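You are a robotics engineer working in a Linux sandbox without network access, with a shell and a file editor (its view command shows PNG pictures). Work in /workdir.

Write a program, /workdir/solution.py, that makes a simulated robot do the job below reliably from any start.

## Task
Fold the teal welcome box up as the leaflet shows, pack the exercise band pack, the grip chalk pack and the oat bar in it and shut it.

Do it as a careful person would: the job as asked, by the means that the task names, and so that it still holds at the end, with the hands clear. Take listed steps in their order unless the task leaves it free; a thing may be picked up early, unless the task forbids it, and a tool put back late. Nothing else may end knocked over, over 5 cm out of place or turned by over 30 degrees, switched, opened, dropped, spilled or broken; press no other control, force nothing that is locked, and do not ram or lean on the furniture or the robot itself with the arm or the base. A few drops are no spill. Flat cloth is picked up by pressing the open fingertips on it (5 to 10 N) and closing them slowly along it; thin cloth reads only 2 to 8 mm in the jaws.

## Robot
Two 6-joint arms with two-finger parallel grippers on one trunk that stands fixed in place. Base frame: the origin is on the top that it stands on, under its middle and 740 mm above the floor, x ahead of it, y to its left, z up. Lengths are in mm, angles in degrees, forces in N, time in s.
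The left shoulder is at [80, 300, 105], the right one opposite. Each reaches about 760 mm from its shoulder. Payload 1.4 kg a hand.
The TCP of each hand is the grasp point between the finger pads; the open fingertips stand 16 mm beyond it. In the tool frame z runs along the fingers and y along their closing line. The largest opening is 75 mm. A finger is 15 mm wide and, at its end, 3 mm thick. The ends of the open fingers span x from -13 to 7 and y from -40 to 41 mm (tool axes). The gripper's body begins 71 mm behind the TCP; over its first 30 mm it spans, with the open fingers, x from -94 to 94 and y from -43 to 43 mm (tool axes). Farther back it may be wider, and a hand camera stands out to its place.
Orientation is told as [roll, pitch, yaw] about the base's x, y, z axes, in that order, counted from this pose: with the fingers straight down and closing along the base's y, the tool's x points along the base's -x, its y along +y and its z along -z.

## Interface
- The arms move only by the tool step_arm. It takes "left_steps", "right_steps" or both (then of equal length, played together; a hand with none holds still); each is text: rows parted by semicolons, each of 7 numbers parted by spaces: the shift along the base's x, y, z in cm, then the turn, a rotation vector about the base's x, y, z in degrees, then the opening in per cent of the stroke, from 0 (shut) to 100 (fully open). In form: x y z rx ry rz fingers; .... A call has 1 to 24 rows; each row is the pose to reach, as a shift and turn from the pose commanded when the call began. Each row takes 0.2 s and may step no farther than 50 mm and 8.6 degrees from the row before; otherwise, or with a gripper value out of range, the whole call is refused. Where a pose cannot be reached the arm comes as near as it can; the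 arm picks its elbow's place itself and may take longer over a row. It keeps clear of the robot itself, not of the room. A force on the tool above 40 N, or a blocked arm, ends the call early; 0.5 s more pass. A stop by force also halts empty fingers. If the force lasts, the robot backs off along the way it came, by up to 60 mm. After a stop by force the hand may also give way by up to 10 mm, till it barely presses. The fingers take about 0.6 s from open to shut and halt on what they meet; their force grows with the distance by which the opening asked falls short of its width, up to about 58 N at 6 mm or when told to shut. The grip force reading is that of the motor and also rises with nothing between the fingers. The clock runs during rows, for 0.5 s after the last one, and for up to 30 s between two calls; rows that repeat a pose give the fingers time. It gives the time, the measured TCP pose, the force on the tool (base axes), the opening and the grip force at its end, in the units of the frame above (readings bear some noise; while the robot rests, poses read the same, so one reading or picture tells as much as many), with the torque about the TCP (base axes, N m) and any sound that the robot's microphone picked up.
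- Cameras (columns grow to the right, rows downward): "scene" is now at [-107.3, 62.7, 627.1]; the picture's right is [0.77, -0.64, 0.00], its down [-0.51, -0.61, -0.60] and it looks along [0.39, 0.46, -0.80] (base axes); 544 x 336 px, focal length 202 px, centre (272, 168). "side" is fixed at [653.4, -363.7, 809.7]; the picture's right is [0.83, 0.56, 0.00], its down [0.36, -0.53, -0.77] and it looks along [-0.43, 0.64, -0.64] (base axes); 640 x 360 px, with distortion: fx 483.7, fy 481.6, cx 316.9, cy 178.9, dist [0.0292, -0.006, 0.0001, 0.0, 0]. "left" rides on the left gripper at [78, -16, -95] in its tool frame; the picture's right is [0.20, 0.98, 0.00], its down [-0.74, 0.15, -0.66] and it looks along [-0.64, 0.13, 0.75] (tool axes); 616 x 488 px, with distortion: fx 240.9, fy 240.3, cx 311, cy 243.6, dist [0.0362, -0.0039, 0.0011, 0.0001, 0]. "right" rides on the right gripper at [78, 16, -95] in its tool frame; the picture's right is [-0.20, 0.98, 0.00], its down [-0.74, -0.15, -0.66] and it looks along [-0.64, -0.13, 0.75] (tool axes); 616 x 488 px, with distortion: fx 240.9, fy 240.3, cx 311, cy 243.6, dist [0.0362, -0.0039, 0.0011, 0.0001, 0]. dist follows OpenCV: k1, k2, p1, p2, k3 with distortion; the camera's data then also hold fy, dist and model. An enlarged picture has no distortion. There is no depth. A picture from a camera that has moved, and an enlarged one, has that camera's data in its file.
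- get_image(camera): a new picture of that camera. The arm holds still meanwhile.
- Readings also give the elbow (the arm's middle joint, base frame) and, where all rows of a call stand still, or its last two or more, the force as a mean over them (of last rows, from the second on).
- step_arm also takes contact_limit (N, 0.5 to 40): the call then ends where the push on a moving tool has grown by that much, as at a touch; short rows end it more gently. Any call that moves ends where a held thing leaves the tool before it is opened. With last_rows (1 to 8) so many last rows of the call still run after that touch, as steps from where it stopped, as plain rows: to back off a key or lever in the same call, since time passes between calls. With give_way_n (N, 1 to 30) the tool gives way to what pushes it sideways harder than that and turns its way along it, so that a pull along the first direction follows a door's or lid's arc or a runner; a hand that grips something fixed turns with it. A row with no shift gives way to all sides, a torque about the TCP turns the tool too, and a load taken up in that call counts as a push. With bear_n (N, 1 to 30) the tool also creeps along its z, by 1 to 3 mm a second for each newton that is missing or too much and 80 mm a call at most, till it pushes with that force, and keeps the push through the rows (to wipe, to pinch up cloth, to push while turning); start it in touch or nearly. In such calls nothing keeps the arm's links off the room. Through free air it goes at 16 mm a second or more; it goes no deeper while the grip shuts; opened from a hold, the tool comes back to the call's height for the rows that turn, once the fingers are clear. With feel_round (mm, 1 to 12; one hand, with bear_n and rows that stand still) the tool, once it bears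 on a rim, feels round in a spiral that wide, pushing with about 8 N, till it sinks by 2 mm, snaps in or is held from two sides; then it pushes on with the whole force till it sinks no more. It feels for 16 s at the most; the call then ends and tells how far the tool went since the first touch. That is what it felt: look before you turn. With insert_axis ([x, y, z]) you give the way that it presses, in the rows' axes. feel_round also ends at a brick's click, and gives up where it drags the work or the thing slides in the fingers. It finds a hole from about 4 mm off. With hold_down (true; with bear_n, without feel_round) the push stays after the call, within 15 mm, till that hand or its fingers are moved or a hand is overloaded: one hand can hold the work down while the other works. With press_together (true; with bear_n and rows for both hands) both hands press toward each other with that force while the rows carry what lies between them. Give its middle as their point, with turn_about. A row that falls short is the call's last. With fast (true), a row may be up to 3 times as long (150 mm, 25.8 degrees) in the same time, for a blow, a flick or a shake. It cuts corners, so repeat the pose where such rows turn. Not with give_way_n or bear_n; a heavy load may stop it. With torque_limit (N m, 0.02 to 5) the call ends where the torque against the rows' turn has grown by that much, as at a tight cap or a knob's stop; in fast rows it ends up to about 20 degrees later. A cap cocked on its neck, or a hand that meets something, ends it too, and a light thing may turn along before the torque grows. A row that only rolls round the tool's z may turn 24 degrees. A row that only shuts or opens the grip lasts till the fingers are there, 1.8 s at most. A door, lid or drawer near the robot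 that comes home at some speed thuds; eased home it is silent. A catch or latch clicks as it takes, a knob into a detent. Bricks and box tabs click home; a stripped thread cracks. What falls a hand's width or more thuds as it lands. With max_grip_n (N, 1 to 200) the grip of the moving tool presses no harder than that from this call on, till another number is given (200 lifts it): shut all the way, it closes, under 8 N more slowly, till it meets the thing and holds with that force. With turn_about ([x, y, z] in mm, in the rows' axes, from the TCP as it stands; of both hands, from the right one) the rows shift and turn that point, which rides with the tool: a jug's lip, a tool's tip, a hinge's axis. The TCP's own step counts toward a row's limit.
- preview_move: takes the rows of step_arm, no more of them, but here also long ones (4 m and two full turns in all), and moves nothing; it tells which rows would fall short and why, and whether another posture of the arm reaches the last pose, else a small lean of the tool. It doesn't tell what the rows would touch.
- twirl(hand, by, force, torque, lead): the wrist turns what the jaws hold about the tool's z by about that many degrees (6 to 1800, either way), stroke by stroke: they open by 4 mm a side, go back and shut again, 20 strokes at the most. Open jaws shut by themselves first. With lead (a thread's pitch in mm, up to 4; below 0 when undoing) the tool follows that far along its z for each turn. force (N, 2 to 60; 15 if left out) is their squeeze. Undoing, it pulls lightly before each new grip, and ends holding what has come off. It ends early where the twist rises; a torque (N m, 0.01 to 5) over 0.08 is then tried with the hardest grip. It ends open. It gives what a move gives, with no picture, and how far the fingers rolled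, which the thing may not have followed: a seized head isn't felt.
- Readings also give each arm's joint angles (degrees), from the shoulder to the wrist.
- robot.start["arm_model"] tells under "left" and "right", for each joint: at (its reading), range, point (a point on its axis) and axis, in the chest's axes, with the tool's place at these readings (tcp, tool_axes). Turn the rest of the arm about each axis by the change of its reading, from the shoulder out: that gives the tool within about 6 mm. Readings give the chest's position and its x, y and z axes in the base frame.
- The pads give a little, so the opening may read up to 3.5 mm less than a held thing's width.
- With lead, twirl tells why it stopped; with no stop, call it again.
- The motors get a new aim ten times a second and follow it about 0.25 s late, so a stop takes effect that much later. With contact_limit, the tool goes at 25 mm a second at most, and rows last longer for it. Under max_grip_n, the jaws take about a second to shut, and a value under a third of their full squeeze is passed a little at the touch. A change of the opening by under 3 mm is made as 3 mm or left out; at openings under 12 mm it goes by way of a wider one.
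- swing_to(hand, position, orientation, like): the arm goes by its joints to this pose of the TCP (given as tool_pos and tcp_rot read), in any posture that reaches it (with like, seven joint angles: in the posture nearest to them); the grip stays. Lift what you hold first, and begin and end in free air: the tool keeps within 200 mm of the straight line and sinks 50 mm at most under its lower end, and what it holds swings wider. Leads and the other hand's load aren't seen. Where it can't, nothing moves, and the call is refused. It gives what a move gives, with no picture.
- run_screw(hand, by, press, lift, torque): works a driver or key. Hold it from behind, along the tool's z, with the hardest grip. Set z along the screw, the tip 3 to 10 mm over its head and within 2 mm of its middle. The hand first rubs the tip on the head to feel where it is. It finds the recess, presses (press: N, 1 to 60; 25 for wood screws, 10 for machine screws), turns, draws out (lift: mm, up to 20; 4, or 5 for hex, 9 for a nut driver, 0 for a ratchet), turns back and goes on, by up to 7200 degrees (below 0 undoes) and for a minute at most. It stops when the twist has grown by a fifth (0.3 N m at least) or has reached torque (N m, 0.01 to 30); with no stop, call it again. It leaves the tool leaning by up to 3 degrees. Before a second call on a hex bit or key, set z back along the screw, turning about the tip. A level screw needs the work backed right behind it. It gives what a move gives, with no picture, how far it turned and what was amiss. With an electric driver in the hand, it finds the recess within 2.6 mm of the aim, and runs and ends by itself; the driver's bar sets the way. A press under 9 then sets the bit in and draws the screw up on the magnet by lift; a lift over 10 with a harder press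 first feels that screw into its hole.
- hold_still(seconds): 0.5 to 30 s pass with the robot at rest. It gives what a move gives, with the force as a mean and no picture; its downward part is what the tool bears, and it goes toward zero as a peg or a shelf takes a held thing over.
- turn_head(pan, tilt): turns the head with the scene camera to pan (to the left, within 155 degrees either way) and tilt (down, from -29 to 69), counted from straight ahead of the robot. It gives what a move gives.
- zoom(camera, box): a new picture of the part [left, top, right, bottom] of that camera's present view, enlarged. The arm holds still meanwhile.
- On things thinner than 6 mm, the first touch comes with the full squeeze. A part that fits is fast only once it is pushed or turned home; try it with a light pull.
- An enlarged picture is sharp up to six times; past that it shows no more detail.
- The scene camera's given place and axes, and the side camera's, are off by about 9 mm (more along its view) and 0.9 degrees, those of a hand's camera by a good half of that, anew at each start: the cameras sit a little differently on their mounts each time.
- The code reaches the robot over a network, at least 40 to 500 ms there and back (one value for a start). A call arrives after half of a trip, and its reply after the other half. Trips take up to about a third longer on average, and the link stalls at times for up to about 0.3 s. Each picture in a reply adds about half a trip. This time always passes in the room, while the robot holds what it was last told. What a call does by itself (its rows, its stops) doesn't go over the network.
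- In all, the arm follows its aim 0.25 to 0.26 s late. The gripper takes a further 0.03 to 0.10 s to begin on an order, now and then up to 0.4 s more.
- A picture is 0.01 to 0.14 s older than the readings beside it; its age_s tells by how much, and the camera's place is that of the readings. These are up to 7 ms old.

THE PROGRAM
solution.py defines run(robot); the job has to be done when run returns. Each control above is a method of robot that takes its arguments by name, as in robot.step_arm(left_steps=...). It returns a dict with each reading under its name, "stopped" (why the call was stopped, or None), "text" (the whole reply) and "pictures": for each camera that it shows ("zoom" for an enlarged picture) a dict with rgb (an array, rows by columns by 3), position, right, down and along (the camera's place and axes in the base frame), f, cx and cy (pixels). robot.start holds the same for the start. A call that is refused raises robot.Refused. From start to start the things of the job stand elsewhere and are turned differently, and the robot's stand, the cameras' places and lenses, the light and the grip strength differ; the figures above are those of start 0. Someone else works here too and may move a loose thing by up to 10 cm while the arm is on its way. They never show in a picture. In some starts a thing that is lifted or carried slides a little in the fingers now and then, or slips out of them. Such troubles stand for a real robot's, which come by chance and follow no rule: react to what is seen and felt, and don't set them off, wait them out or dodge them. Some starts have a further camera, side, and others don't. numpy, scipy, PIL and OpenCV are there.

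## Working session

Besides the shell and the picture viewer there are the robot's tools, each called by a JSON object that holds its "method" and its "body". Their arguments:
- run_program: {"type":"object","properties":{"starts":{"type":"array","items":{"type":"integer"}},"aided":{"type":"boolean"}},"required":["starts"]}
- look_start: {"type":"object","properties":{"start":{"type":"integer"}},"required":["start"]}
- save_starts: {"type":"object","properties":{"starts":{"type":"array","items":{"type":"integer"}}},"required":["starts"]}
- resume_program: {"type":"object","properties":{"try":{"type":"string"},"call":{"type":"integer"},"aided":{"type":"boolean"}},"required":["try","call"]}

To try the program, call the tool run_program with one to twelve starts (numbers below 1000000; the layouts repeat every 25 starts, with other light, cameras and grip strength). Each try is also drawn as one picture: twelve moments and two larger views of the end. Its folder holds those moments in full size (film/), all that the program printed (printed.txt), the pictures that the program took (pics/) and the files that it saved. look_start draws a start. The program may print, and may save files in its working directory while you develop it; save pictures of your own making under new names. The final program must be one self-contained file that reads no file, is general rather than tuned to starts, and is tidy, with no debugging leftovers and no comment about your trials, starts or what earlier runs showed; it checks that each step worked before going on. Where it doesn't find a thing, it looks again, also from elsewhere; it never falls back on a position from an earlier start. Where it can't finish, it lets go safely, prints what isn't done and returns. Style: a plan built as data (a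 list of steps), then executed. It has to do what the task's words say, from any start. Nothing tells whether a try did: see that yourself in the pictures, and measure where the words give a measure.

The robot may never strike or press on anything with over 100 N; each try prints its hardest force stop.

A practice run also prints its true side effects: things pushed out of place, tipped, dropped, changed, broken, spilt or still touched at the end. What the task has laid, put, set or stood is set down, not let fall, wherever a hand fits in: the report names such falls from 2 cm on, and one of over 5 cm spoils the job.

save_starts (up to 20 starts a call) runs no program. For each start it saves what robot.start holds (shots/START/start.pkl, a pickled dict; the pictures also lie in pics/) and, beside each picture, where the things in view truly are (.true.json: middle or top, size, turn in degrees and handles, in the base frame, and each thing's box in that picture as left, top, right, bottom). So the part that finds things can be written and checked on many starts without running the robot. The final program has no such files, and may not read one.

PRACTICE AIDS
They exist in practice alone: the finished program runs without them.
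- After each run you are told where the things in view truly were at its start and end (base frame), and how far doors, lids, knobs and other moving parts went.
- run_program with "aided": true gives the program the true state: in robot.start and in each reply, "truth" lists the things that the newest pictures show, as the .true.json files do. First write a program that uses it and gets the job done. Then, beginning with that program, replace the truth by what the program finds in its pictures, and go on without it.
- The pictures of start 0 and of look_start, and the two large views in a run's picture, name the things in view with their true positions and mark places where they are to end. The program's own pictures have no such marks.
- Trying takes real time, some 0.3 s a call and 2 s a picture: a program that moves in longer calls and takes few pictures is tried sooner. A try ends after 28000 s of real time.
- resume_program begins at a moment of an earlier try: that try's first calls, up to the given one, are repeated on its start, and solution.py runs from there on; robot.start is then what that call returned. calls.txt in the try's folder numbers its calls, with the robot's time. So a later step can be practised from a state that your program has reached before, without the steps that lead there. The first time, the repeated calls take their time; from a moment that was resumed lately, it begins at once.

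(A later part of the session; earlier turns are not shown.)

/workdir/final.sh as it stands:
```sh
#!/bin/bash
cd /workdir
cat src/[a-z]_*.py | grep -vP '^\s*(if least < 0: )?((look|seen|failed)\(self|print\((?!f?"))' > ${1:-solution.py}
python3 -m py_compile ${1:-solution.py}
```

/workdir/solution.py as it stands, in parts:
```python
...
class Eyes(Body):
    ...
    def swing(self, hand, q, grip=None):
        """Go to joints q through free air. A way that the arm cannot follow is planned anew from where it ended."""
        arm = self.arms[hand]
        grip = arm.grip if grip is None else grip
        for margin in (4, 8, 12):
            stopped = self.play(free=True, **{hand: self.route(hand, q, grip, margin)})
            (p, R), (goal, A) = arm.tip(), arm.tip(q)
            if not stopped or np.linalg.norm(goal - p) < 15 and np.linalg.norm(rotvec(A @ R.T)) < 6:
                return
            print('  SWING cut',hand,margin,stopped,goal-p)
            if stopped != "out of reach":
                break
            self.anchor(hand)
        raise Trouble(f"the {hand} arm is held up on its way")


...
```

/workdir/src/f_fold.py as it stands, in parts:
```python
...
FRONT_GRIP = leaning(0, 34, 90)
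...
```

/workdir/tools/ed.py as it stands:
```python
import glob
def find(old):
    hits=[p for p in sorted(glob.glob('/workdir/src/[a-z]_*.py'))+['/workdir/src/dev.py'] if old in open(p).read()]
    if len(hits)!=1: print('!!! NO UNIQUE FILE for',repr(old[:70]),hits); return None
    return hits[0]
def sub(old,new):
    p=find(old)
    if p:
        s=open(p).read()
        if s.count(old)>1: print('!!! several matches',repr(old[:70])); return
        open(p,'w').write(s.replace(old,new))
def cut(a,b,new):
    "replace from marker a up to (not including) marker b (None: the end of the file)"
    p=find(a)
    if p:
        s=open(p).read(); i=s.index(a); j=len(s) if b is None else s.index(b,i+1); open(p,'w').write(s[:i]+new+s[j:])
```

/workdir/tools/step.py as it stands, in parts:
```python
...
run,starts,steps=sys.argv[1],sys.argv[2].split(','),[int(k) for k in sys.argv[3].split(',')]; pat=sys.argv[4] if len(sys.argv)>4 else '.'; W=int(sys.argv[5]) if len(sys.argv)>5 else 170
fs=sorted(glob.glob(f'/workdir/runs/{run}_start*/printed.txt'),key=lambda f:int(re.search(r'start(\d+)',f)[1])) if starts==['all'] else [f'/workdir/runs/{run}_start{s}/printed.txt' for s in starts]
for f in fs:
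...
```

{"method": "run_program", "body": {"starts": [72,27,31,33,52,55], "aided": true}}

```text
start 72: the program ran to its end; ended at 1329 s after 586 calls; force stops 0; side effects: none; picture: runs/077_start72/film.png
truly, at the start (base frame, mm): teal welcome box middle [249.0, 231.0, 2.0], turned 77.0 degrees; exercise band pack middle [18.0, 621.0, 17.0], turned 74.0 degrees; teal welcome box inside top [245.0, 232.0, 3.0], turned 77.0 degrees; grip chalk pack middle [103.0, 591.0, 17.0], turned 71.0 degrees; oat bar middle [183.0, 563.0, 16.0], turned 67.0 degrees; teal welcome box right front ear middle [353.0, 319.0, 2.0], turned to -0.0 degrees (shut 90.0, open 0.0); teal welcome box front wall middle [329.0, 213.0, 2.0], turned to -0.0 degrees (shut 90.0, open 0.0); teal welcome box right outer wall middle [275.0, 346.0, 2.0], turned to -0.0 degrees (shut 90.0, open 0.0); teal welcome box right wall top middle [282.0, 377.0, 2.0], turned to 0.0 degrees (shut 90.0, open 0.0); teal welcome box right inner wall middle [290.0, 408.0, 2.0], turned to 0.0 degrees (shut 90.0, open 0.0); teal welcome box left front ear middle [304.0, 107.0, 2.0], turned to -0.0 degrees (shut 90.0, open 0.0); teal welcome box right back ear middle [194.0, 355.0, 2.0], turned to 0.0 degrees (shut 90.0, open 0.0); teal welcome box back wall middle [168.0, 250.0, 2.0], turned to -0.0 degrees (shut 90.0, open 0.0); teal welcome box left outer wall middle [222.0, 117.0, 2.0], turned to -0.0 degrees (shut 90.0, open 0.0); teal welcome box left wall top middle [215.0, 85.0, 2.0], turned to 0.0 degrees (shut 90.0, open 0.0); teal welcome box left back ear middle [145.0, 144.0, 2.0], turned to 0.0 degrees (shut 90.0, open 0.0)
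truly, at the end (base frame, mm): teal welcome box middle [251.0, -2.0, 2.0], turned -90.0 degrees; exercise band pack middle [251.0, 2.0, 12.0], turned -91.0 degrees; teal welcome box inside top [255.0, -2.0, 3.0], turned -90.0 degrees; oat bar middle [252.0, -2.0, 45.0], turned -90.0 degrees; teal welcome box right wall top middle [251.0, -88.0, 60.0], turned to 89.9 degrees (shut 90.0, open 0.0); teal welcome box right outer wall middle [251.0, -91.0, 31.0], turned to 89.5 degrees (shut 90.0, open 0.0); teal welcome box left wall top middle [251.0, 83.0, 60.0], turned to 87.4 degrees (shut 90.0, open 0.0); teal welcome box right front ear middle [220.0, -88.0, 29.0], turned to 89.5 degrees (shut 90.0, open 0.0); teal welcome box left outer wall middle [251.0, 86.0, 31.0], turned to 89.5 degrees (shut 90.0, open 0.0); teal welcome box left front ear middle [220.0, 83.0, 29.0], turned to 89.5 degrees (shut 90.0, open 0.0); teal welcome box right inner wall middle [251.0, -84.0, 31.0], turned to 89.4 degrees (shut 90.0, open 0.0); teal welcome box right back ear middle [281.0, -87.0, 29.0], turned to 89.5 degrees (shut 90.0, open 0.0); teal welcome box left inner wall middle [251.0, 79.0, 31.0], turned to 91.9 degrees (shut 90.0, open 0.0); teal welcome box left back ear middle [281.0, 83.0, 29.0], turned to 89.5 degrees (shut 90.0, open 0.0); teal welcome box right lid wing middle [252.0, -76.0, 36.0], turned to 100.4 degrees (shut 90.0, open 0.0); teal welcome box left lid wing middle [252.0, 70.0, 37.0], turned to 102.6 degrees (shut 90.0, open 0.0)
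truly, parts that move: teal welcome box right front ear turns from 90 (shut) to 0 (open) degrees: -0 at the start, -7.7 to 156.8 on the way, 89.5 at the end; teal welcome box front wall turns from 90 (shut) to 0 (open) degrees: -0 at the start, -0 to 140.2 on the way, 89.2 at the end; teal welcome box right outer wall turns from 90 (shut) to 0 (open) degrees: -0 at the start, -0 to 90.5 on the way, 89.5 at the end; teal welcome box right wall top turns from 90 (shut) to 0 (open) degrees: 0 at the start, 0 to 98.1 on the way, 89.9 at the end; teal welcome box right inner wall turns from 90 (shut) to 0 (open) degrees: 0 at the start, 0 to 107.9 on the way, 89.4 at the end; teal welcome box left front ear turns from 90 (shut) to 0 (open) degrees: -0 at the start, -7.7 to 155.4 on the way, 89.5 at the end; teal welcome box right back ear turns from 90 (shut) to 0 (open) degrees: 0 at the start, 0 to 157.8 on the way, 89.5 at the end; teal welcome box back wall turns from 90 (shut) to 0 (open) degrees: -0 at the start, -0 to 133.6 on the way, 91.2 at the end
                                                                                                                                                                                                                                                                                                                                                                                                                                                                                                                                                                                                                                                                                                                                                                                                                                                                                                                                                                                                                                                                                                                                                                                                                                                                                                                                                                                 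                                                                                                                                                                                                                                                                                                                                                                                                                                                                                                                                                                                                                                                                                                                                                                                                                                                                                                                                                                               

box 251,-2,2 y0 t0 bw?=91 fw?=89 lbe=90 lfe=90 liw=92 llw?=103 low=90 lwt=87 l?=91 rbe=90 rfe=90 riw=89 rlw=100 row=90 rwt=90 tf?=88 exerc [251.   2.  12.] y-91 t0 grip  [251.   4.  29.] y-90 t0 oat b [252.  -2.  45.] y-90 t0

start 27: the program ran to its end; ended at 1370 s after 601 calls; force stops 0; side effects: none; picture: runs/077_start27/film.png
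truly, at the start (base frame, mm): teal welcome box middle [234.0, 227.0, 2.0], turned 75.0 degrees; exercise band pack middle [53.0, 546.0, 17.0], turned 121.0 degrees; teal welcome box inside top [230.0, 228.0, 3.0], turned 75.0 degrees; grip chalk pack middle [133.0, 587.0, 17.0], turned 117.0 degrees; oat bar middle [209.0, 626.0, 16.0], turned 114.0 degrees; teal welcome box right front ear middle [341.0, 310.0, 2.0], turned to -0.0 degrees (shut 90.0, open 0.0); teal welcome box front wall middle [314.0, 205.0, 2.0], turned to 0.0 degrees (shut 90.0, open 0.0); teal welcome box right outer wall middle [265.0, 340.0, 2.0], turned to -0.0 degrees (shut 90.0, open 0.0); teal welcome box right wall top middle [274.0, 372.0, 2.0], turned to 0.0 degrees (shut 90.0, open 0.0); teal welcome box right inner wall middle [282.0, 402.0, 2.0], turned to 0.0 degrees (shut 90.0, open 0.0); teal welcome box right back ear middle [184.0, 353.0, 2.0], turned to 0.0 degrees (shut 90.0, open 0.0); teal welcome box left front ear middle [284.0, 101.0, 2.0], turned to -0.0 degrees (shut 90.0, open 0.0); teal welcome box back wall middle [154.0, 249.0, 2.0], turned to -0.0 degrees (shut 90.0, open 0.0); teal welcome box left outer wall middle [203.0, 114.0, 2.0], turned to -0.0 degrees (shut 90.0, open 0.0); teal welcome box left wall top middle [194.0, 82.0, 2.0], turned to 0.0 degrees (shut 90.0, open 0.0); teal welcome box right lid wing middle [101.0, 365.0, 2.0], turned to 0.0 degrees (shut 90.0, open 0.0)
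truly, at the end (base frame, mm): teal welcome box middle [257.0, -1.0, 2.0], turned -88.0 degrees; exercise band pack middle [259.0, 1.0, 12.0], turned -88.0 degrees; grip chalk pack middle [259.0, 2.0, 29.0], turned -88.0 degrees; oat bar middle [257.0, 11.0, 45.0], turned -88.0 degrees; teal welcome box right wall top middle [260.0, -86.0, 60.0], turned to 88.9 degrees (shut 90.0, open 0.0); teal welcome box right outer wall middle [260.0, -89.0, 31.0], turned to 89.5 degrees (shut 90.0, open 0.0); teal welcome box right front ear middle [229.0, -87.0, 29.0], turned to 89.8 degrees (shut 90.0, open 0.0); teal welcome box left wall top middle [254.0, 84.0, 60.0], turned to 88.3 degrees (shut 90.0, open 0.0); teal welcome box left outer wall middle [254.0, 88.0, 31.0], turned to 89.5 degrees (shut 90.0, open 0.0); teal welcome box right inner wall middle [260.0, -82.0, 31.0], turned to 90.4 degrees (shut 90.0, open 0.0); teal welcome box left front ear middle [224.0, 83.0, 29.0], turned to 89.5 degrees (shut 90.0, open 0.0); teal welcome box right back ear middle [290.0, -85.0, 29.0], turned to 89.8 degrees (shut 90.0, open 0.0); teal welcome box left inner wall middle [255.0, 81.0, 31.0], turned to 90.9 degrees (shut 90.0, open 0.0); teal welcome box left back ear middle [284.0, 85.0, 29.0], turned to 89.5 degrees (shut 90.0, open 0.0); teal welcome box right lid wing middle [260.0, -73.0, 37.0], turned to 103.2 degrees (shut 90.0, open 0.0); teal welcome box left lid wing middle [256.0, 71.0, 37.0], turned to 103.2 degrees (shut 90.0, open 0.0)
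truly, parts that move: teal welcome box right front ear turns from 90 (shut) to 0 (open) degrees: -0 at the start, -8.5 to 157 on the way, 89.8 at the end; teal welcome box front wall turns from 90 (shut) to 0 (open) degrees: 0 at the start, 0 to 140.5 on the way, 89.4 at the end; teal welcome box right outer wall turns from 90 (shut) to 0 (open) degrees: -0 at the start, -0 to 90.5 on the way, 89.5 at the end; teal welcome box right wall top turns from 90 (shut) to 0 (open) degrees: 0 at the start, 0 to 98.2 on the way, 88.9 at the end; teal welcome box right inner wall turns from 90 (shut) to 0 (open) degrees: 0 at the start, 0 to 108 on the way, 90.4 at the end; teal welcome box right back ear turns from 90 (shut) to 0 (open) degrees: 0 at the start, 0 to 158.3 on the way, 89.8 at the end; teal welcome box left front ear turns from 90 (shut) to 0 (open) degrees: -0 at the start, -8.5 to 155.6 on the way, 89.5 at the end; teal welcome box back wall turns from 90 (shut) to 0 (open) degrees: -0 at the start, -0 to 133.5 on the way, 91 at the end
                                                                                                                                                                                                                                                                                                                                                                                                                                                                                                                                                                                                                                                                                                                                                                                                                                                                                                                                                                                                                                                                                                                                                                                                                                                                                                                                                                                         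                                                                                                                                                                                                                                                                                                                                                                                                                                                                                                                                                                                                                                                                                                                                                                                                                                                                                                                                                                       

box 257,-1,2 y2 t0 bw?=91 fw?=89 lbe=90 lfe=90 liw=91 llw?=103 low=90 lwt=88 l?=92 rbe=90 rfe=90 riw=90 rlw=103 row=90 rwt=89 tf?=88 exerc [259.   1.  12.] y-88 t0 grip  [259.   2.  29.] y-88 t0 oat b [257.  11.  45.] y-88 t0

start 31: the program ran to its end; ended at 1339 s after 582 calls; force stops 0; side effects: none; picture: runs/077_start31/film.png
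truly, at the start (base frame, mm): teal welcome box middle [237.0, 194.0, 2.0], turned 80.0 degrees; exercise band pack middle [33.0, 522.0, 17.0], turned 105.0 degrees; teal welcome box inside top [233.0, 195.0, 3.0], turned 80.0 degrees; grip chalk pack middle [121.0, 539.0, 17.0], turned 101.0 degrees; oat bar middle [205.0, 555.0, 16.0], turned 98.0 degrees; teal welcome box right front ear middle [336.0, 287.0, 2.0], turned to -0.0 degrees (shut 90.0, open 0.0); teal welcome box front wall middle [319.0, 180.0, 2.0], turned to -0.0 degrees (shut 90.0, open 0.0); teal welcome box right outer wall middle [257.0, 310.0, 2.0], turned to -0.0 degrees (shut 90.0, open 0.0); teal welcome box right wall top middle [263.0, 342.0, 2.0], turned to 0.0 degrees (shut 90.0, open 0.0); teal welcome box right inner wall middle [268.0, 373.0, 2.0], turned to 0.0 degrees (shut 90.0, open 0.0); teal welcome box right back ear middle [176.0, 315.0, 2.0], turned to 0.0 degrees (shut 90.0, open 0.0); teal welcome box left front ear middle [299.0, 73.0, 2.0], turned to -0.0 degrees (shut 90.0, open 0.0); teal welcome box back wall middle [155.0, 209.0, 2.0], turned to -0.0 degrees (shut 90.0, open 0.0); teal welcome box left outer wall middle [217.0, 79.0, 2.0], turned to -0.0 degrees (shut 90.0, open 0.0); teal welcome box left wall top middle [212.0, 47.0, 2.0], turned to 0.0 degrees (shut 90.0, open 0.0); teal welcome box right lid wing middle [92.0, 320.0, 2.0], turned to 0.0 degrees (shut 90.0, open 0.0)
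truly, at the end (base frame, mm): teal welcome box middle [245.0, -11.0, 2.0], turned -91.0 degrees; exercise band pack middle [249.0, -8.0, 12.0], turned -90.0 degrees; teal welcome box inside top [249.0, -11.0, 3.0], turned -91.0 degrees; grip chalk pack middle [253.0, -9.0, 29.0], turned -90.0 degrees; oat bar middle [248.0, -9.0, 45.0], turned -90.0 degrees; teal welcome box right wall top middle [245.0, -96.0, 60.0], turned to 88.7 degrees (shut 90.0, open 0.0); teal welcome box right outer wall middle [245.0, -99.0, 31.0], turned to 89.5 degrees (shut 90.0, open 0.0); teal welcome box right front ear middle [214.0, -95.0, 29.0], turned to 89.5 degrees (shut 90.0, open 0.0); teal welcome box right back ear middle [274.0, -96.0, 29.0], turned to 89.6 degrees (shut 90.0, open 0.0); teal welcome box right inner wall middle [245.0, -92.0, 31.0], turned to 90.6 degrees (shut 90.0, open 0.0); welcome box board middle [126.0, 540.0, 4.0], turned 101.0 degrees; teal welcome box right lid wing middle [246.0, -84.0, 36.0], turned to 101.0 degrees (shut 90.0, open 0.0); teal welcome box left wall top middle [246.0, 75.0, 60.0], turned to 88.4 degrees (shut 90.0, open 0.0); teal welcome box left outer wall middle [246.0, 78.0, 31.0], turned to 89.5 degrees (shut 90.0, open 0.0); teal welcome box left back ear middle [276.0, 74.0, 29.0], turned to 89.5 degrees (shut 90.0, open 0.0); teal welcome box left front ear middle [216.0, 75.0, 29.0], turned to 89.5 degrees (shut 90.0, open 0.0)
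truly, parts that move: teal welcome box right front ear turns from 90 (shut) to 0 (open) degrees: -0 at the start, -8 to 157.9 on the way, 89.5 at the end; teal welcome box front wall turns from 90 (shut) to 0 (open) degrees: -0 at the start, -0.1 to 140.2 on the way, 89.3 at the end; teal welcome box right outer wall turns from 90 (shut) to 0 (open) degrees: -0 at the start, -0 to 90.6 on the way, 89.5 at the end; teal welcome box right wall top turns from 90 (shut) to 0 (open) degrees: 0 at the start, 0 to 98.1 on the way, 88.7 at the end; teal welcome box right inner wall turns from 90 (shut) to 0 (open) degrees: 0 at the start, 0 to 107.6 on the way, 90.6 at the end; teal welcome box right back ear turns from 90 (shut) to 0 (open) degrees: 0 at the start, 0 to 159.6 on the way, 89.6 at the end; teal welcome box left front ear turns from 90 (shut) to 0 (open) degrees: -0 at the start, -8 to 156.5 on the way, 89.5 at the end; teal welcome box back wall turns from 90 (shut) to 0 (open) degrees: -0 at the start, -0.1 to 133.1 on the way, 91.1 at the end
                                                                                                                                                                                                                                                                                                                                                                                                                                                                                                                                                                                                                                                                                                                                                                                                                                                                                                                                                                                                                                                                                                                                                                                                                                                                                                                                                                                 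                                                                                                                                                                                                                                                                                                                                                                                                                                                                                                                                                                                                                                                                                                                                                                                                                                                                                                                                                                            

box 245,-11,2 y-1 t0 bw?=91 fw?=89 lbe=90 lfe=90 liw?=91 llw?=103 low=90 lwt=88 l?=92 rbe=90 rfe=90 riw=91 rlw=101 row=90 rwt=89 tf?=88 exerc [249.  -8.  12.] y-90 t0 grip  [253.  -9.  29.] y-90 t0 oat b [248.  -9.  45.] y-90 t0

start 33: the program ran to its end; ended at 1366 s after 580 calls; force stops 0; side effects: none; picture: runs/077_start33/film.png
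truly, at the start (base frame, mm): teal welcome box middle [196.0, 227.0, 2.0], turned 74.0 degrees; exercise band pack middle [52.0, 501.0, 17.0], turned 110.0 degrees; teal welcome box inside top [192.0, 228.0, 3.0], turned 74.0 degrees; grip chalk pack middle [138.0, 526.0, 17.0], turned 106.0 degrees; oat bar middle [220.0, 549.0, 16.0], turned 103.0 degrees; teal welcome box right front ear middle [305.0, 308.0, 2.0], turned to -0.0 degrees (shut 90.0, open 0.0); teal welcome box front wall middle [275.0, 203.0, 2.0], turned to 0.0 degrees (shut 90.0, open 0.0); teal welcome box right outer wall middle [229.0, 339.0, 2.0], turned to -0.0 degrees (shut 90.0, open 0.0); teal welcome box right wall top middle [238.0, 370.0, 2.0], turned to 0.0 degrees (shut 90.0, open 0.0); teal welcome box right inner wall middle [247.0, 401.0, 2.0], turned to 0.0 degrees (shut 90.0, open 0.0); teal welcome box left front ear middle [243.0, 99.0, 2.0], turned to -0.0 degrees (shut 90.0, open 0.0); teal welcome box right back ear middle [148.0, 354.0, 2.0], turned to 0.0 degrees (shut 90.0, open 0.0); teal welcome box back wall middle [116.0, 250.0, 2.0], turned to -0.0 degrees (shut 90.0, open 0.0); teal welcome box left outer wall middle [162.0, 114.0, 2.0], turned to -0.0 degrees (shut 90.0, open 0.0); teal welcome box left wall top middle [153.0, 83.0, 2.0], turned to 0.0 degrees (shut 90.0, open 0.0); teal welcome box right lid wing middle [65.0, 368.0, 2.0], turned to 0.0 degrees (shut 90.0, open 0.0)
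truly, at the end (base frame, mm): teal welcome box middle [257.0, -1.0, 2.0], turned -93.0 degrees; exercise band pack middle [258.0, 3.0, 12.0], turned -91.0 degrees; teal welcome box inside top [261.0, -2.0, 3.0], turned -93.0 degrees; grip chalk pack middle [257.0, -1.0, 29.0], turned -91.0 degrees; oat bar middle [258.0, -2.0, 45.0], turned -91.0 degrees; welcome box board middle [143.0, 527.0, 4.0], turned 106.0 degrees; teal welcome box right wall top middle [253.0, -87.0, 60.0], turned to 88.7 degrees (shut 90.0, open 0.0); teal welcome box right outer wall middle [252.0, -90.0, 31.0], turned to 89.5 degrees (shut 90.0, open 0.0); teal welcome box left wall top middle [261.0, 84.0, 60.0], turned to 87.6 degrees (shut 90.0, open 0.0); teal welcome box left outer wall middle [261.0, 87.0, 31.0], turned to 89.5 degrees (shut 90.0, open 0.0); teal welcome box left front ear middle [230.0, 85.0, 29.0], turned to 89.5 degrees (shut 90.0, open 0.0); teal welcome box right front ear middle [222.0, -85.0, 29.0], turned to 89.5 degrees (shut 90.0, open 0.0); teal welcome box right back ear middle [282.0, -88.0, 29.0], turned to 89.5 degrees (shut 90.0, open 0.0); teal welcome box right inner wall middle [253.0, -83.0, 31.0], turned to 90.6 degrees (shut 90.0, open 0.0); teal welcome box left inner wall middle [261.0, 80.0, 31.0], turned to 91.7 degrees (shut 90.0, open 0.0); teal welcome box left back ear middle [291.0, 82.0, 29.0], turned to 89.5 degrees (shut 90.0, open 0.0)
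truly, parts that move: teal welcome box right front ear turns from 90 (shut) to 0 (open) degrees: -0 at the start, -8.6 to 156.9 on the way, 89.5 at the end; teal welcome box front wall turns from 90 (shut) to 0 (open) degrees: 0 at the start, 0 to 140.6 on the way, 89.3 at the end; teal welcome box right outer wall turns from 90 (shut) to 0 (open) degrees: -0 at the start, -0 to 90.5 on the way, 89.5 at the end; teal welcome box right wall top turns from 90 (shut) to 0 (open) degrees: 0 at the start, 0 to 98.2 on the way, 88.7 at the end; teal welcome box right inner wall turns from 90 (shut) to 0 (open) degrees: 0 at the start, 0 to 107.3 on the way, 90.6 at the end; teal welcome box left front ear turns from 90 (shut) to 0 (open) degrees: -0 at the start, -8.6 to 157.1 on the way, 89.5 at the end; teal welcome box right back ear turns from 90 (shut) to 0 (open) degrees: 0 at the start, 0 to 159 on the way, 89.5 at the end; teal welcome box back wall turns from 90 (shut) to 0 (open) degrees: -0 at the start, -0.1 to 133.7 on the way, 91.1 at the end
                                                                                                                                                                                                                                                                                                                                                                                                                                                                                                                                                                                                                                                                                                                                                                                                                                                                                                                                                                                                                                                                                                                                                                                                                                                                                                                                                                                   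                                                                                                                                                                                                                                                                                                                                                                                                                                                                                                                                                                                                                                                                                                                                                                                                                                                                                                                           
retry#419 the grip chalk pack is not in the jaws
box 257,-1,2 y-3 t0 bw?=91 fw?=89 lbe=90 lfe=90 liw=92 llw?=103 low=90 lwt=88 l?=92 rbe=90 rfe=90 riw=91 rlw?=101 row=90 rwt=89 tf?=88 exerc [258.   3.  12.] y-91 t0 grip  [257.  -1.  29.] y-91 t0 oat b [258.  -2.  45.] y-91 t0

start 52: the program ran to its end; ended at 1370 s after 573 calls; force stops 0; side effects: none; picture: runs/077_start52/film.png
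truly, at the start (base frame, mm): teal welcome box middle [234.0, 227.0, 2.0], turned 75.0 degrees; exercise band pack middle [53.0, 546.0, 17.0], turned 121.0 degrees; teal welcome box inside top [230.0, 228.0, 3.0], turned 75.0 degrees; grip chalk pack middle [133.0, 587.0, 17.0], turned 117.0 degrees; oat bar middle [209.0, 626.0, 16.0], turned 114.0 degrees; teal welcome box right front ear middle [341.0, 310.0, 2.0], turned to -0.0 degrees (shut 90.0, open 0.0); teal welcome box front wall middle [314.0, 205.0, 2.0], turned to 0.0 degrees (shut 90.0, open 0.0); teal welcome box right outer wall middle [265.0, 340.0, 2.0], turned to -0.0 degrees (shut 90.0, open 0.0); teal welcome box right wall top middle [274.0, 372.0, 2.0], turned to 0.0 degrees (shut 90.0, open 0.0); teal welcome box right inner wall middle [282.0, 402.0, 2.0], turned to 0.0 degrees (shut 90.0, open 0.0); teal welcome box right back ear middle [184.0, 353.0, 2.0], turned to 0.0 degrees (shut 90.0, open 0.0); teal welcome box left front ear middle [284.0, 101.0, 2.0], turned to -0.0 degrees (shut 90.0, open 0.0); teal welcome box back wall middle [154.0, 249.0, 2.0], turned to -0.0 degrees (shut 90.0, open 0.0); teal welcome box left outer wall middle [203.0, 114.0, 2.0], turned to -0.0 degrees (shut 90.0, open 0.0); teal welcome box left wall top middle [194.0, 82.0, 2.0], turned to 0.0 degrees (shut 90.0, open 0.0); teal welcome box right lid wing middle [101.0, 365.0, 2.0], turned to 0.0 degrees (shut 90.0, open 0.0)
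truly, at the end (base frame, mm): teal welcome box middle [253.0, -4.0, 2.0], turned -93.0 degrees; exercise band pack middle [255.0, -2.0, 12.0], turned -93.0 degrees; teal welcome box inside top [257.0, -4.0, 3.0], turned -93.0 degrees; grip chalk pack middle [253.0, -4.0, 29.0], turned -92.0 degrees; oat bar middle [254.0, -5.0, 45.0], turned -92.0 degrees; teal welcome box right wall top middle [249.0, -89.0, 60.0], turned to 89.8 degrees (shut 90.0, open 0.0); teal welcome box right outer wall middle [248.0, -92.0, 31.0], turned to 89.5 degrees (shut 90.0, open 0.0); teal welcome box right back ear middle [278.0, -91.0, 29.0], turned to 89.5 degrees (shut 90.0, open 0.0); teal welcome box right front ear middle [218.0, -87.0, 29.0], turned to 89.5 degrees (shut 90.0, open 0.0); teal welcome box right inner wall middle [249.0, -85.0, 31.0], turned to 89.5 degrees (shut 90.0, open 0.0); teal welcome box left wall top middle [257.0, 81.0, 60.0], turned to 87.6 degrees (shut 90.0, open 0.0); teal welcome box left outer wall middle [257.0, 84.0, 31.0], turned to 89.5 degrees (shut 90.0, open 0.0); teal welcome box left front ear middle [227.0, 83.0, 29.0], turned to 89.5 degrees (shut 90.0, open 0.0); teal welcome box right lid wing middle [250.0, -76.0, 37.0], turned to 102.6 degrees (shut 90.0, open 0.0); teal welcome box left inner wall middle [257.0, 77.0, 31.0], turned to 91.7 degrees (shut 90.0, open 0.0); teal welcome box left back ear middle [287.0, 79.0, 29.0], turned to 89.5 degrees (shut 90.0, open 0.0)
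truly, parts that move: teal welcome box right front ear turns from 90 (shut) to 0 (open) degrees: -0 at the start, -8.3 to 158.2 on the way, 89.5 at the end; teal welcome box front wall turns from 90 (shut) to 0 (open) degrees: 0 at the start, 0 to 140.3 on the way, 89.4 at the end; teal welcome box right outer wall turns from 90 (shut) to 0 (open) degrees: -0 at the start, -0 to 90.5 on the way, 89.5 at the end; teal welcome box right wall top turns from 90 (shut) to 0 (open) degrees: 0 at the start, 0 to 98.5 on the way, 89.8 at the end; teal welcome box right inner wall turns from 90 (shut) to 0 (open) degrees: 0 at the start, 0 to 105.9 on the way, 89.5 at the end; teal welcome box right back ear turns from 90 (shut) to 0 (open) degrees: 0 at the start, 0 to 157.6 on the way, 89.5 at the end; teal welcome box left front ear turns from 90 (shut) to 0 (open) degrees: -0 at the start, -8.3 to 156.3 on the way, 89.5 at the end; teal welcome box back wall turns from 90 (shut) to 0 (open) degrees: -0 at the start, -0.1 to 133.4 on the way, 91 at the end
                                                                                                                                                                                                                                                                                                                                                                                                                                                                                                                                                                                                                                                                                                                                                                                                                                                                                                                                                                                                                                                                                                                                                                                                                                                                                                                                                                                   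                                                                                                                                                                                                                                                                                                                                                                                                                                                                                                                                                                                                                                                                                                                                                                                                                                                                                                                                                                            

box 253,-4,2 y-3 t0 bw?=91 fw?=89 lbe=90 lfe=90 liw=92 llw?=100 low=90 lwt=88 l?=92 rbe=90 rfe=90 riw=90 rlw=103 row=90 rwt=90 tf?=88 exerc [255.  -2.  12.] y-93 t0 grip  [253.  -4.  29.] y-92 t0 oat b [254.  -5.  45.] y-92 t0

start 55: the program ran to its end; ended at 1337 s after 570 calls; force stops 0; side effects: none; picture: runs/077_start55/film.png
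truly, at the start (base frame, mm): teal welcome box middle [226.0, 240.0, 2.0], turned 105.0 degrees; exercise band pack middle [10.0, 559.0, 17.0], turned 103.0 degrees; teal welcome box inside top [222.0, 239.0, 3.0], turned 105.0 degrees; grip chalk pack middle [99.0, 573.0, 17.0], turned 99.0 degrees; oat bar middle [183.0, 587.0, 16.0], turned 96.0 degrees; teal welcome box front wall middle [305.0, 262.0, 2.0], turned to 0.0 degrees (shut 90.0, open 0.0); teal welcome box right front ear middle [275.0, 366.0, 2.0], turned to -0.0 degrees (shut 90.0, open 0.0); teal welcome box left front ear middle [333.0, 157.0, 2.0], turned to -0.0 degrees (shut 90.0, open 0.0); teal welcome box right outer wall middle [194.0, 353.0, 2.0], turned to -0.0 degrees (shut 90.0, open 0.0); teal welcome box left outer wall middle [257.0, 126.0, 2.0], turned to -0.0 degrees (shut 90.0, open 0.0); teal welcome box right wall top middle [186.0, 384.0, 2.0], turned to 0.0 degrees (shut 90.0, open 0.0); teal welcome box left wall top middle [265.0, 95.0, 2.0], turned to 0.0 degrees (shut 90.0, open 0.0); teal welcome box right inner wall middle [177.0, 415.0, 2.0], turned to 0.0 degrees (shut 90.0, open 0.0); teal welcome box left inner wall middle [274.0, 65.0, 2.0], turned to 0.0 degrees (shut 90.0, open 0.0); teal welcome box back wall middle [145.0, 218.0, 2.0], turned to -0.0 degrees (shut 90.0, open 0.0); teal welcome box right back ear middle [118.0, 323.0, 2.0], turned to 0.0 degrees (shut 90.0, open 0.0)
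truly, at the end (base frame, mm): teal welcome box middle [250.0, -2.0, 2.0], turned -90.0 degrees; exercise band pack middle [249.0, 2.0, 12.0], turned -90.0 degrees; teal welcome box inside top [254.0, -2.0, 3.0], turned -90.0 degrees; grip chalk pack middle [249.0, 8.0, 29.0], turned -90.0 degrees; oat bar middle [250.0, 7.0, 45.0], turned -90.0 degrees; teal welcome box right wall top middle [249.0, -87.0, 60.0], turned to 90.3 degrees (shut 90.0, open 0.0); teal welcome box left wall top middle [251.0, 83.0, 60.0], turned to 88.0 degrees (shut 90.0, open 0.0); teal welcome box right outer wall middle [249.0, -90.0, 31.0], turned to 89.5 degrees (shut 90.0, open 0.0); teal welcome box left outer wall middle [251.0, 87.0, 31.0], turned to 89.5 degrees (shut 90.0, open 0.0); teal welcome box right front ear middle [219.0, -87.0, 29.0], turned to 89.5 degrees (shut 90.0, open 0.0); teal welcome box left front ear middle [220.0, 84.0, 29.0], turned to 89.5 degrees (shut 90.0, open 0.0); teal welcome box right inner wall middle [249.0, -83.0, 31.0], turned to 89.0 degrees (shut 90.0, open 0.0); teal welcome box right back ear middle [279.0, -87.0, 29.0], turned to 89.5 degrees (shut 90.0, open 0.0); teal welcome box left inner wall middle [250.0, 80.0, 31.0], turned to 91.3 degrees (shut 90.0, open 0.0); teal welcome box left back ear middle [280.0, 83.0, 29.0], turned to 89.5 degrees (shut 90.0, open 0.0); teal welcome box right lid wing middle [250.0, -75.0, 36.0], turned to 99.4 degrees (shut 90.0, open 0.0)
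truly, parts that move: teal welcome box front wall turns from 90 (shut) to 0 (open) degrees: 0 at the start, 0 to 140.1 on the way, 89.4 at the end; teal welcome box right front ear turns from 90 (shut) to 0 (open) degrees: -0 at the start, -7.6 to 156.7 on the way, 89.5 at the end; teal welcome box left front ear turns from 90 (shut) to 0 (open) degrees: -0 at the start, -7.6 to 155.2 on the way, 89.5 at the end; teal welcome box right outer wall turns from 90 (shut) to 0 (open) degrees: -0 at the start, -0 to 90.5 on the way, 89.5 at the end; teal welcome box left outer wall turns from 90 (shut) to 0 (open) degrees: -0 at the start, -0.6 to 90.5 on the way, 89.5 at the end; teal welcome box right wall top turns from 90 (shut) to 0 (open) degrees: 0 at the start, 0 to 98.3 on the way, 90.3 at the end; teal welcome box left wall top turns from 90 (shut) to 0 (open) degrees: 0 at the start, -0.5 to 93.6 on the way, 88 at the end; teal welcome box right inner wall turns from 90 (shut) to 0 (open) degrees: 0 at the start, 0 to 105.5 on the way, 89 at the end
                                                                                                                                                                                                                                                                                                                                                                                                                                                                                                                                                                                                                                                                                                                                                                                                                                                                                                                                                                                                                                                                                                                                                                                                                                                                                                                                                                               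                                                                                                                                                                                                                                                                                                                                                                                                                                                                                                                                                                                                                                                                                                                                                                                                                                                                                                                                                                                  

box 250,-2,2 y0 t0 bw?=91 fw?=89 lbe=90 lfe=90 liw=91 llw?=103 low=90 lwt=88 l?=92 rbe=90 rfe=90 riw=89 rlw=99 row=90 rwt=90 tf?=88 exerc [249.   2.  12.] y-90 t0 grip  [249.   8.  29.] y-90 t0 oat b [250.   7.  45.] y-90 t0
```

```bash
cd /workdir
grep -H "TEXT\|SWING\|ANCHOR\|STOP\|tight" runs/077_*/printed.txt | cut -c1-220 | sed 's#runs/##;s#/printed.txt##'; grep -h "packed" runs/077_*/printed.txt | cut -c1-100; grep -B6 -A6 "Could not" runs/077_start33/printed.txt | cut -c1-260; grep -h "  left .*moved\|^left " runs/077_start33/printed.txt | cut -c1-100
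```

```text
077_start27:STOP call 299 stopped in row 4 (left hand): the held thing left the tool; the commanded pose is now the 
077_start27:ANCHOR right [-0.  -0.5  0.5 -1.3 -0.  -0. ]
077_start27:ANCHOR left [ 0.5  0.5  1.8 -1.3 -0.5  0.4]
077_start27:STOP call 586 stopped in row 4 (left hand): the held thing left the tool; the commanded pose is now the 
077_start31:STOP call 299 stopped in row 4 (left hand): the held thing left the tool; the commanded pose is now the 
077_start31:ANCHOR right [ 0.1 -1.2  1.3 -1.   0.1  0.3]
077_start31:STOP call 362 stopped in row 5 (right hand): the held thing left the tool; the commanded pose is now the
077_start31:ANCHOR left [-0.5 -0.6  1.6 -0.3 -0.1 -0.3]
077_start33:STOP call 297 stopped in row 4 (left hand): the held thing left the tool; the commanded pose is now the 
077_start33:ANCHOR right [ 0.1 -0.5  0.8 -1.5 -0.   0. ]
077_start33:STOP call 418 stopped in row 5 (left hand): the held thing left the tool; the commanded pose is now the 
077_start33:STOP call 564 stopped in row 5 (left hand): the held thing left the tool; the commanded pose is now the 
077_start33:ANCHOR right [ 0.2 -0.   1.3 -0.9  1.3  0.6]
077_start52:ANCHOR left [-0.2 -0.6  1.5 -0.7 -0.6  0.4]
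077_start52:STOP call 558 stopped in row 4 (left hand): the held thing left the tool; the commanded pose is now the 
077_start55:STOP call 340 stopped in row 4 (right hand): the held thing left the tool; the commanded pose is now the
077_start55:ANCHOR left [ 0.3  0.1  1.2  0.1 -0.3  0.3]
077_start55:ANCHOR right [-0.2  0.2  1.4 -1.1 -0.9 -0.2]
077_start72:STOP call 305 stopped in row 5 (left hand): the held thing left the tool; the commanded pose is now the 
077_start72:STOP call 363 stopped in row 4 (right hand): the held thing left the tool; the commanded pose is now the
077_start72:ANCHOR right [-0.4  1.3 -0.2 -0.1 -0.7  0.9]
  packed exercise band pack [ 3.6 -0.9  0. ] [250.8   0.8  88.1] 1.6602056383182613 178.02391 exerc 
  packed grip chalk pack [1.9 3.3 0. ] [249.1   5.   89.1] 0.4297896280609458 178.02391 exerc [251. 
  packed oat bar [ 0.6 11.5  0. ] [247.7  13.2 269.3] 0.45117621102950134 178.02391 exerc [251.   5.
  packed exercise band pack [3.4 0.7 0. ] [235.9  -3.8  88.2] 1.3633847295341184 186.9895 exerc [247
  packed grip chalk pack [6.8 3.8 0. ] [239.4  -0.8 269.3] 0.5092703737813294 186.9895 exerc [247.  
  packed oat bar [1.5 2.3 0. ] [234.1  -2.3  90.3] 0.37560004731224206 186.9895 exerc [247.  -3.  12
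  packed exercise band pack [4.7 0.9 0. ] [251.1   3.  268.5] 1.3707938800117285 181.0284 exerc [255
  packed grip chalk pack [3.3 0.7 0. ] [249.8   2.8  89.2] 0.28685508185448755 181.0284 exerc [255. 
  packed oat bar [ 3.9 -0.4  0. ] [250.4   1.6  90.6] 0.3636861682358561 181.0284 exerc [255.   6.  
  packed exercise band pack [5.3 0.2 0. ] [244.7   0.1 267.3] 1.385282392893508 180.98532 exerc [251
  packed grip chalk pack [2.1 0.5 0. ] [241.5   0.5  90.3] 0.2855053814857626 180.98532 exerc [251. 
  packed oat bar [ 3.3 -0.8  0. ] [242.6  -0.9  90.1] 0.4001314696164876 180.98532 exerc [251.   2. 
  packed exercise band pack [-0.6  1.6  0. ] [241.1   3.5  88.6] 1.1920380147008673 187.00272 exerc 
  packed grip chalk pack [-0.2 10.1  0. ] [241.4  12.   88.9] 0.8504409442600823 187.00272 exerc [24
  packed oat bar [0.7 8.5 0. ] [242.3  10.4  89.4] 0.7498046207598508 187.00272 exerc [247.   5.  12
  packed exercise band pack [1.1 1.4 0. ] [254.7   1.7 267.6] 1.552431893635518 166.9743 exerc [249.
  packed grip chalk pack [1.4 5.6 0. ] [254.9   5.9  88. ] 0.9561190709614953 166.9743 exerc [249.  
  packed oat bar [ 1.9 -1.   0. ] [255.4  -0.7 269.8] 0.2327096653595573 166.9743 exerc [249.   5.  
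STEP 10 pack the grip chalk pack t=928 cpu=113
  seen #406 [246.5   2.    0.5] 132/169   | box 251,2,2 y0 t0 bw=89 fw=90 lbe=90 lfe=90 liw=91 low=90 lwt=88 rbe?=90 rfe?=90 riw?=91 row?=90 rwt=89
  pack grip chalk pack [133.7 530.2 104.7] 0.4
  touch [133.7 530.2   6.2] [131.2 527.6   6.2] 0.0 [134.7 527.5 105.5]
  shut 39.9 6.1
STOP call 418 stopped in row 5 (left hand): the held thing left the tool; the commanded pose is now the 
Could not pack the grip chalk pack: the grip chalk pack is not in the jaws.
   TB pick:1645 < put_in:2024 < attempt:1856
    box 251,2,2 y0 t0 bw=89 fw=90 lbe?=90 lfe?=90 liw?=91 low?=90 lwt?=88 rbe=90 rfe=90 riw=91 row=90 rwt=89 exerc [255.   6.  12.] y-89 t0 grip  [135. 537.  17.] y102 t0 oat b [220. 549.  16.] y103 t0
  seen #422 [246.5   2.    0.6] 231/268   | box 251,2,2 y0 t0 bw?=89 fw?=90 lbe=90 lfe=90 liw=91 low=90 lwt=88 rbe?=90 rfe=90 riw?=91 row=90 rwt=89
  pack grip chalk pack [130.3 542.5 101.6] 0.5
  touch [130.3 542.5   6.2] [128.4 540.    6.2] 0.0 [132.  538.5 101.8]
  shut 39.9 5.1
left 16 moved [-0.1 -0.   0. ] [ 1.4 -4.3  0.6  0.2  0.1 -0.2  0.   1.4  0.4  4.  -1.7 -1.1 10.4  0.
```

```bash
cd /workdir && grep -h "^STOP" runs/*/printed.txt | sed 's/[0-9.]\+/N/g; s/left\|right/H/' | cut -c1-120 | sort | uniq -c | sort -rn | head; for f in runs/06[6-9]*/printed.txt runs/07*/printed.txt; do grep -A1 "^STOP" $f | grep -v "^STOP\|^--" | awk '{print $1,$2}' ; done | sed 's/#[0-9]*//' | sort | uniq -c | sort -rn | head -12
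```

```text
     82 STOP call N stopped in row N (H hand): the held thing left the tool; the commanded pose is now the 
     36 STOP call N stopped in row N (H hand): the held thing left the tool; the commanded pose is now the
     18 STOP call N stopped in row N (H hand): the force on the tool passed its limit at N N (the reading
      7 STOP call N stopped in row N (H hand): the force on the tool passed its limit at N N (the readings are from after the st
      7 STOP call N stopped in row N (H hand): the force on the tool passed its limit at N N (the readings
      1 STOP call N stopped in row N (H hand): the force on the tool passed its limit at N N (the readin
      1 STOP call N stopped in row N (H hand): the arm was blocked (hand on something outside); the comman
      1 STOP call N stopped in row N (H hand): the arm was blocked (arm near the other arm); the commanded 
     41 roll 164
     12 roll 167
     10 Could not
      7 sweep 17
      4 sweep 12
      4 roll 180
      3 sweep 15
      2 sweep 72
      2 roll 119
      2 regain 
      1 tight swing
      1 sweep 66
```

```bash
cd /workdir && cat > tmp/e5.py <<'EOF'
from ed import *
sub('''            if stopped != "out of reach":
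                break''','''            if stopped != "out of reach" and "held thing" not in stopped:
                break''')
EOF
./py tmp/e5.py && ./final.sh && cp solution.py old/final_078.py && diff old/final_074.py solution.py; grep -n "print\|look(\|pickle\|open(" solution.py; python3 -m pyflakes solution.py 2>/dev/null | head
```

```text
654a655,661
> def blank_hue(cam):
>     """The hue of the flat blank, for a camera given in its axes."""
>     P = FLAT_POINTS - 6 * FLAT_NORMALS
>     colours = sample(cam["rgb"].astype(np.float32) / 255, project(cam, P[in_sight(cam, P)])[None])
>     return cv2.cvtColor(np.nanmedian(colours, 1)[None], cv2.COLOR_RGB2HSV)[0, 0, 0]
> 
> 
785a793
>         self.hues = {}        # for each camera, the hue of the card in several pictures
838a847
>         self.hues.setdefault(source, []).append(blank_hue(found))
949c958,962
<             if self.swing(hand, q, 100) is None and self.add_view(hand, self.hand_view(hand)):
---
>             try:
>                 self.swing(hand, q, 100)
>             except Trouble:
>                 continue
>             if self.add_view(hand, self.hand_view(hand)):
973,974c986,987
<     def swing(self, hand, q, grip=None):
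<         """Go to joints q by the joints, arching the way as far as it takes to stay clear of the box and the robot."""
---
>     def route(self, hand, q, grip, margin):
>         """Rows to joints q, arched as far as it takes to stay clear of the box and the robot, and by margin of the joints' ends."""
976d988
<         grip = arm.grip if grip is None else grip
999a1012
>             stations[1:-1] = [np.clip(joints, arm.lo + margin, arm.hi - margin) for joints in stations[1:-1]]
1014c1027,1041
<         return self.play(free=True, **{hand: rows})
---
>         return rows
> 
>     def swing(self, hand, q, grip=None):
>         """Go to joints q through free air. A way that the arm cannot follow is planned anew from where it ended."""
>         arm = self.arms[hand]
>         grip = arm.grip if grip is None else grip
>         for margin in (4, 8, 12):
>             stopped = self.play(free=True, **{hand: self.route(hand, q, grip, margin)})
>             (p, R), (goal, A) = arm.tip(), arm.tip(q)
>             if not stopped or np.linalg.norm(goal - p) < 15 and np.linalg.norm(rotvec(A @ R.T)) < 6:
>                 return
>             if stopped != "out of reach" and "held thing" not in stopped:
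>                 break
>             self.anchor(hand)
>         raise Trouble(f"the {hand} arm is held up on its way")
1149c1176
< FRONT_GRIP = leaning(0, 28, 90)
---
> FRONT_GRIP = leaning(0, 34, 90)
1318c1345
<         A, P = FRONT_GRIP, on_panel("front", self.folds, -88, 51, 1.5)
---
>         A, P = FRONT_GRIP, on_panel("front", self.folds, -93, 49, 1.5)
1320c1347
<         self.move(hand, (P + [-6, 0, -3], A), (P + [-3, 0, -3], A, 30), (P + [0, 0, -3], A, 15), *[(vec(-54.5, 51, 33), A, 0)] * 3)
---
>         self.move(hand, (P + [-6, 0, -3], A), (P + [-3, 0, -3], A, 30), (P + [0, 0, -3], A, 15), *[(vec(-54.5, 49, 38), A, 0)] * 3)
1328c1355
<         key = vec(-54, 51, 33 + height), FRONT_GRIP, 0
---
>         key = vec(-54, 49, 38 + height), FRONT_GRIP, 0
1483,1484c1510,1513
< def find_pack(cam, name, foot):
<     """Fit a pack that stands at height foot to the patch of its colour. Returns (x, y, yaw) and the misfit in mm, or None."""
---
> def find_pack(cam, name, foot, card):
>     """Fit a pack that stands at height foot to the patch of its colour. Returns (x, y, yaw) and the misfit in mm.
> 
>     Hues near card, the box's own, are left out, and more so the greener ones that the box has inside."""
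1490a1520
>     s[(h > card - 25) & (h < card + 12)] = 0
1500c1530
<     best = None
---
>     best = None, 99
1511c1541
<             if best is None or misfit < best[1]:
---
>             if misfit < best[1]:
1533a1564,1568
>     def locate(self, name, *feet):
>         """The place and the misfit of a pack in the hand camera's view, at the best fitting of the heights feet."""
>         cam, card = self.hand_view("left"), np.median(self.hues["left"])
>         return min((find_pack(cam, name, foot, card) for foot in feet), key=lambda found: found[1])
> 
1538,1539c1573
<             cam = self.hand_view("left")
<             return min((find_pack(cam, name, foot) or (None, 99) for foot in (BOARD, 0)), key=lambda found: found[1])
---
>             return self.locate(name, BOARD, 0)
1581,1582c1615,1616
<         found = find_pack(self.hand_view("left"), name, min(p[2], BOARD))
<         along, across, _ = vec(*(found[0] - arm.tip()[0])[:2], 0) @ A if found else (99, 99, 0)
---
>         spot = self.locate(name, min(p[2], BOARD))[0]
>         along, across, _ = (99, 99, 0) if spot is None else vec(*(spot - arm.tip()[0])[:2], 0) @ A
1616,1617c1650,1651
<         found = find_pack(self.hand_view("left"), name, floor)
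<         if found is None or found[1] > 20:
---
>         spot, misfit = self.locate(name, floor)
>         if misfit > 20:
1619,1621c1653,1655
<         middle = rot_z(-self.box[2]) @ vec(*(found[0] - self.box)[:2], 0)
<         corners = middle + (CORNERS * PACKS[name][0]) @ rot_z(found[0][2] - self.box[2]).T
<         return middle if (np.abs(middle) < (54, 88, 1)).all() else None, found[1] < 5 and (np.abs(corners) < (40, 69, 99)).all()
---
>         middle = rot_z(-self.box[2]) @ vec(*(spot - self.box)[:2], 0)
>         corners = middle + (CORNERS * PACKS[name][0]) @ rot_z(spot[2] - self.box[2]).T
>         return middle if (np.abs(middle) < (54, 88, 1)).all() else None, misfit < 5 and (np.abs(corners) < (40, 69, 99)).all()
1927c1961
<             self.bring_box(67)
---
>             self.bring_box(67, 0, -2 * SIGN[hand], (10, 20, 5))
1827:                print(f"Could not {what}: {trouble}.")
2065:            print("Not done: " + "; ".join(what for what, *_ in PLAN[k:]) + ".")
2067:    print("The box is folded, packed and shut.")
```

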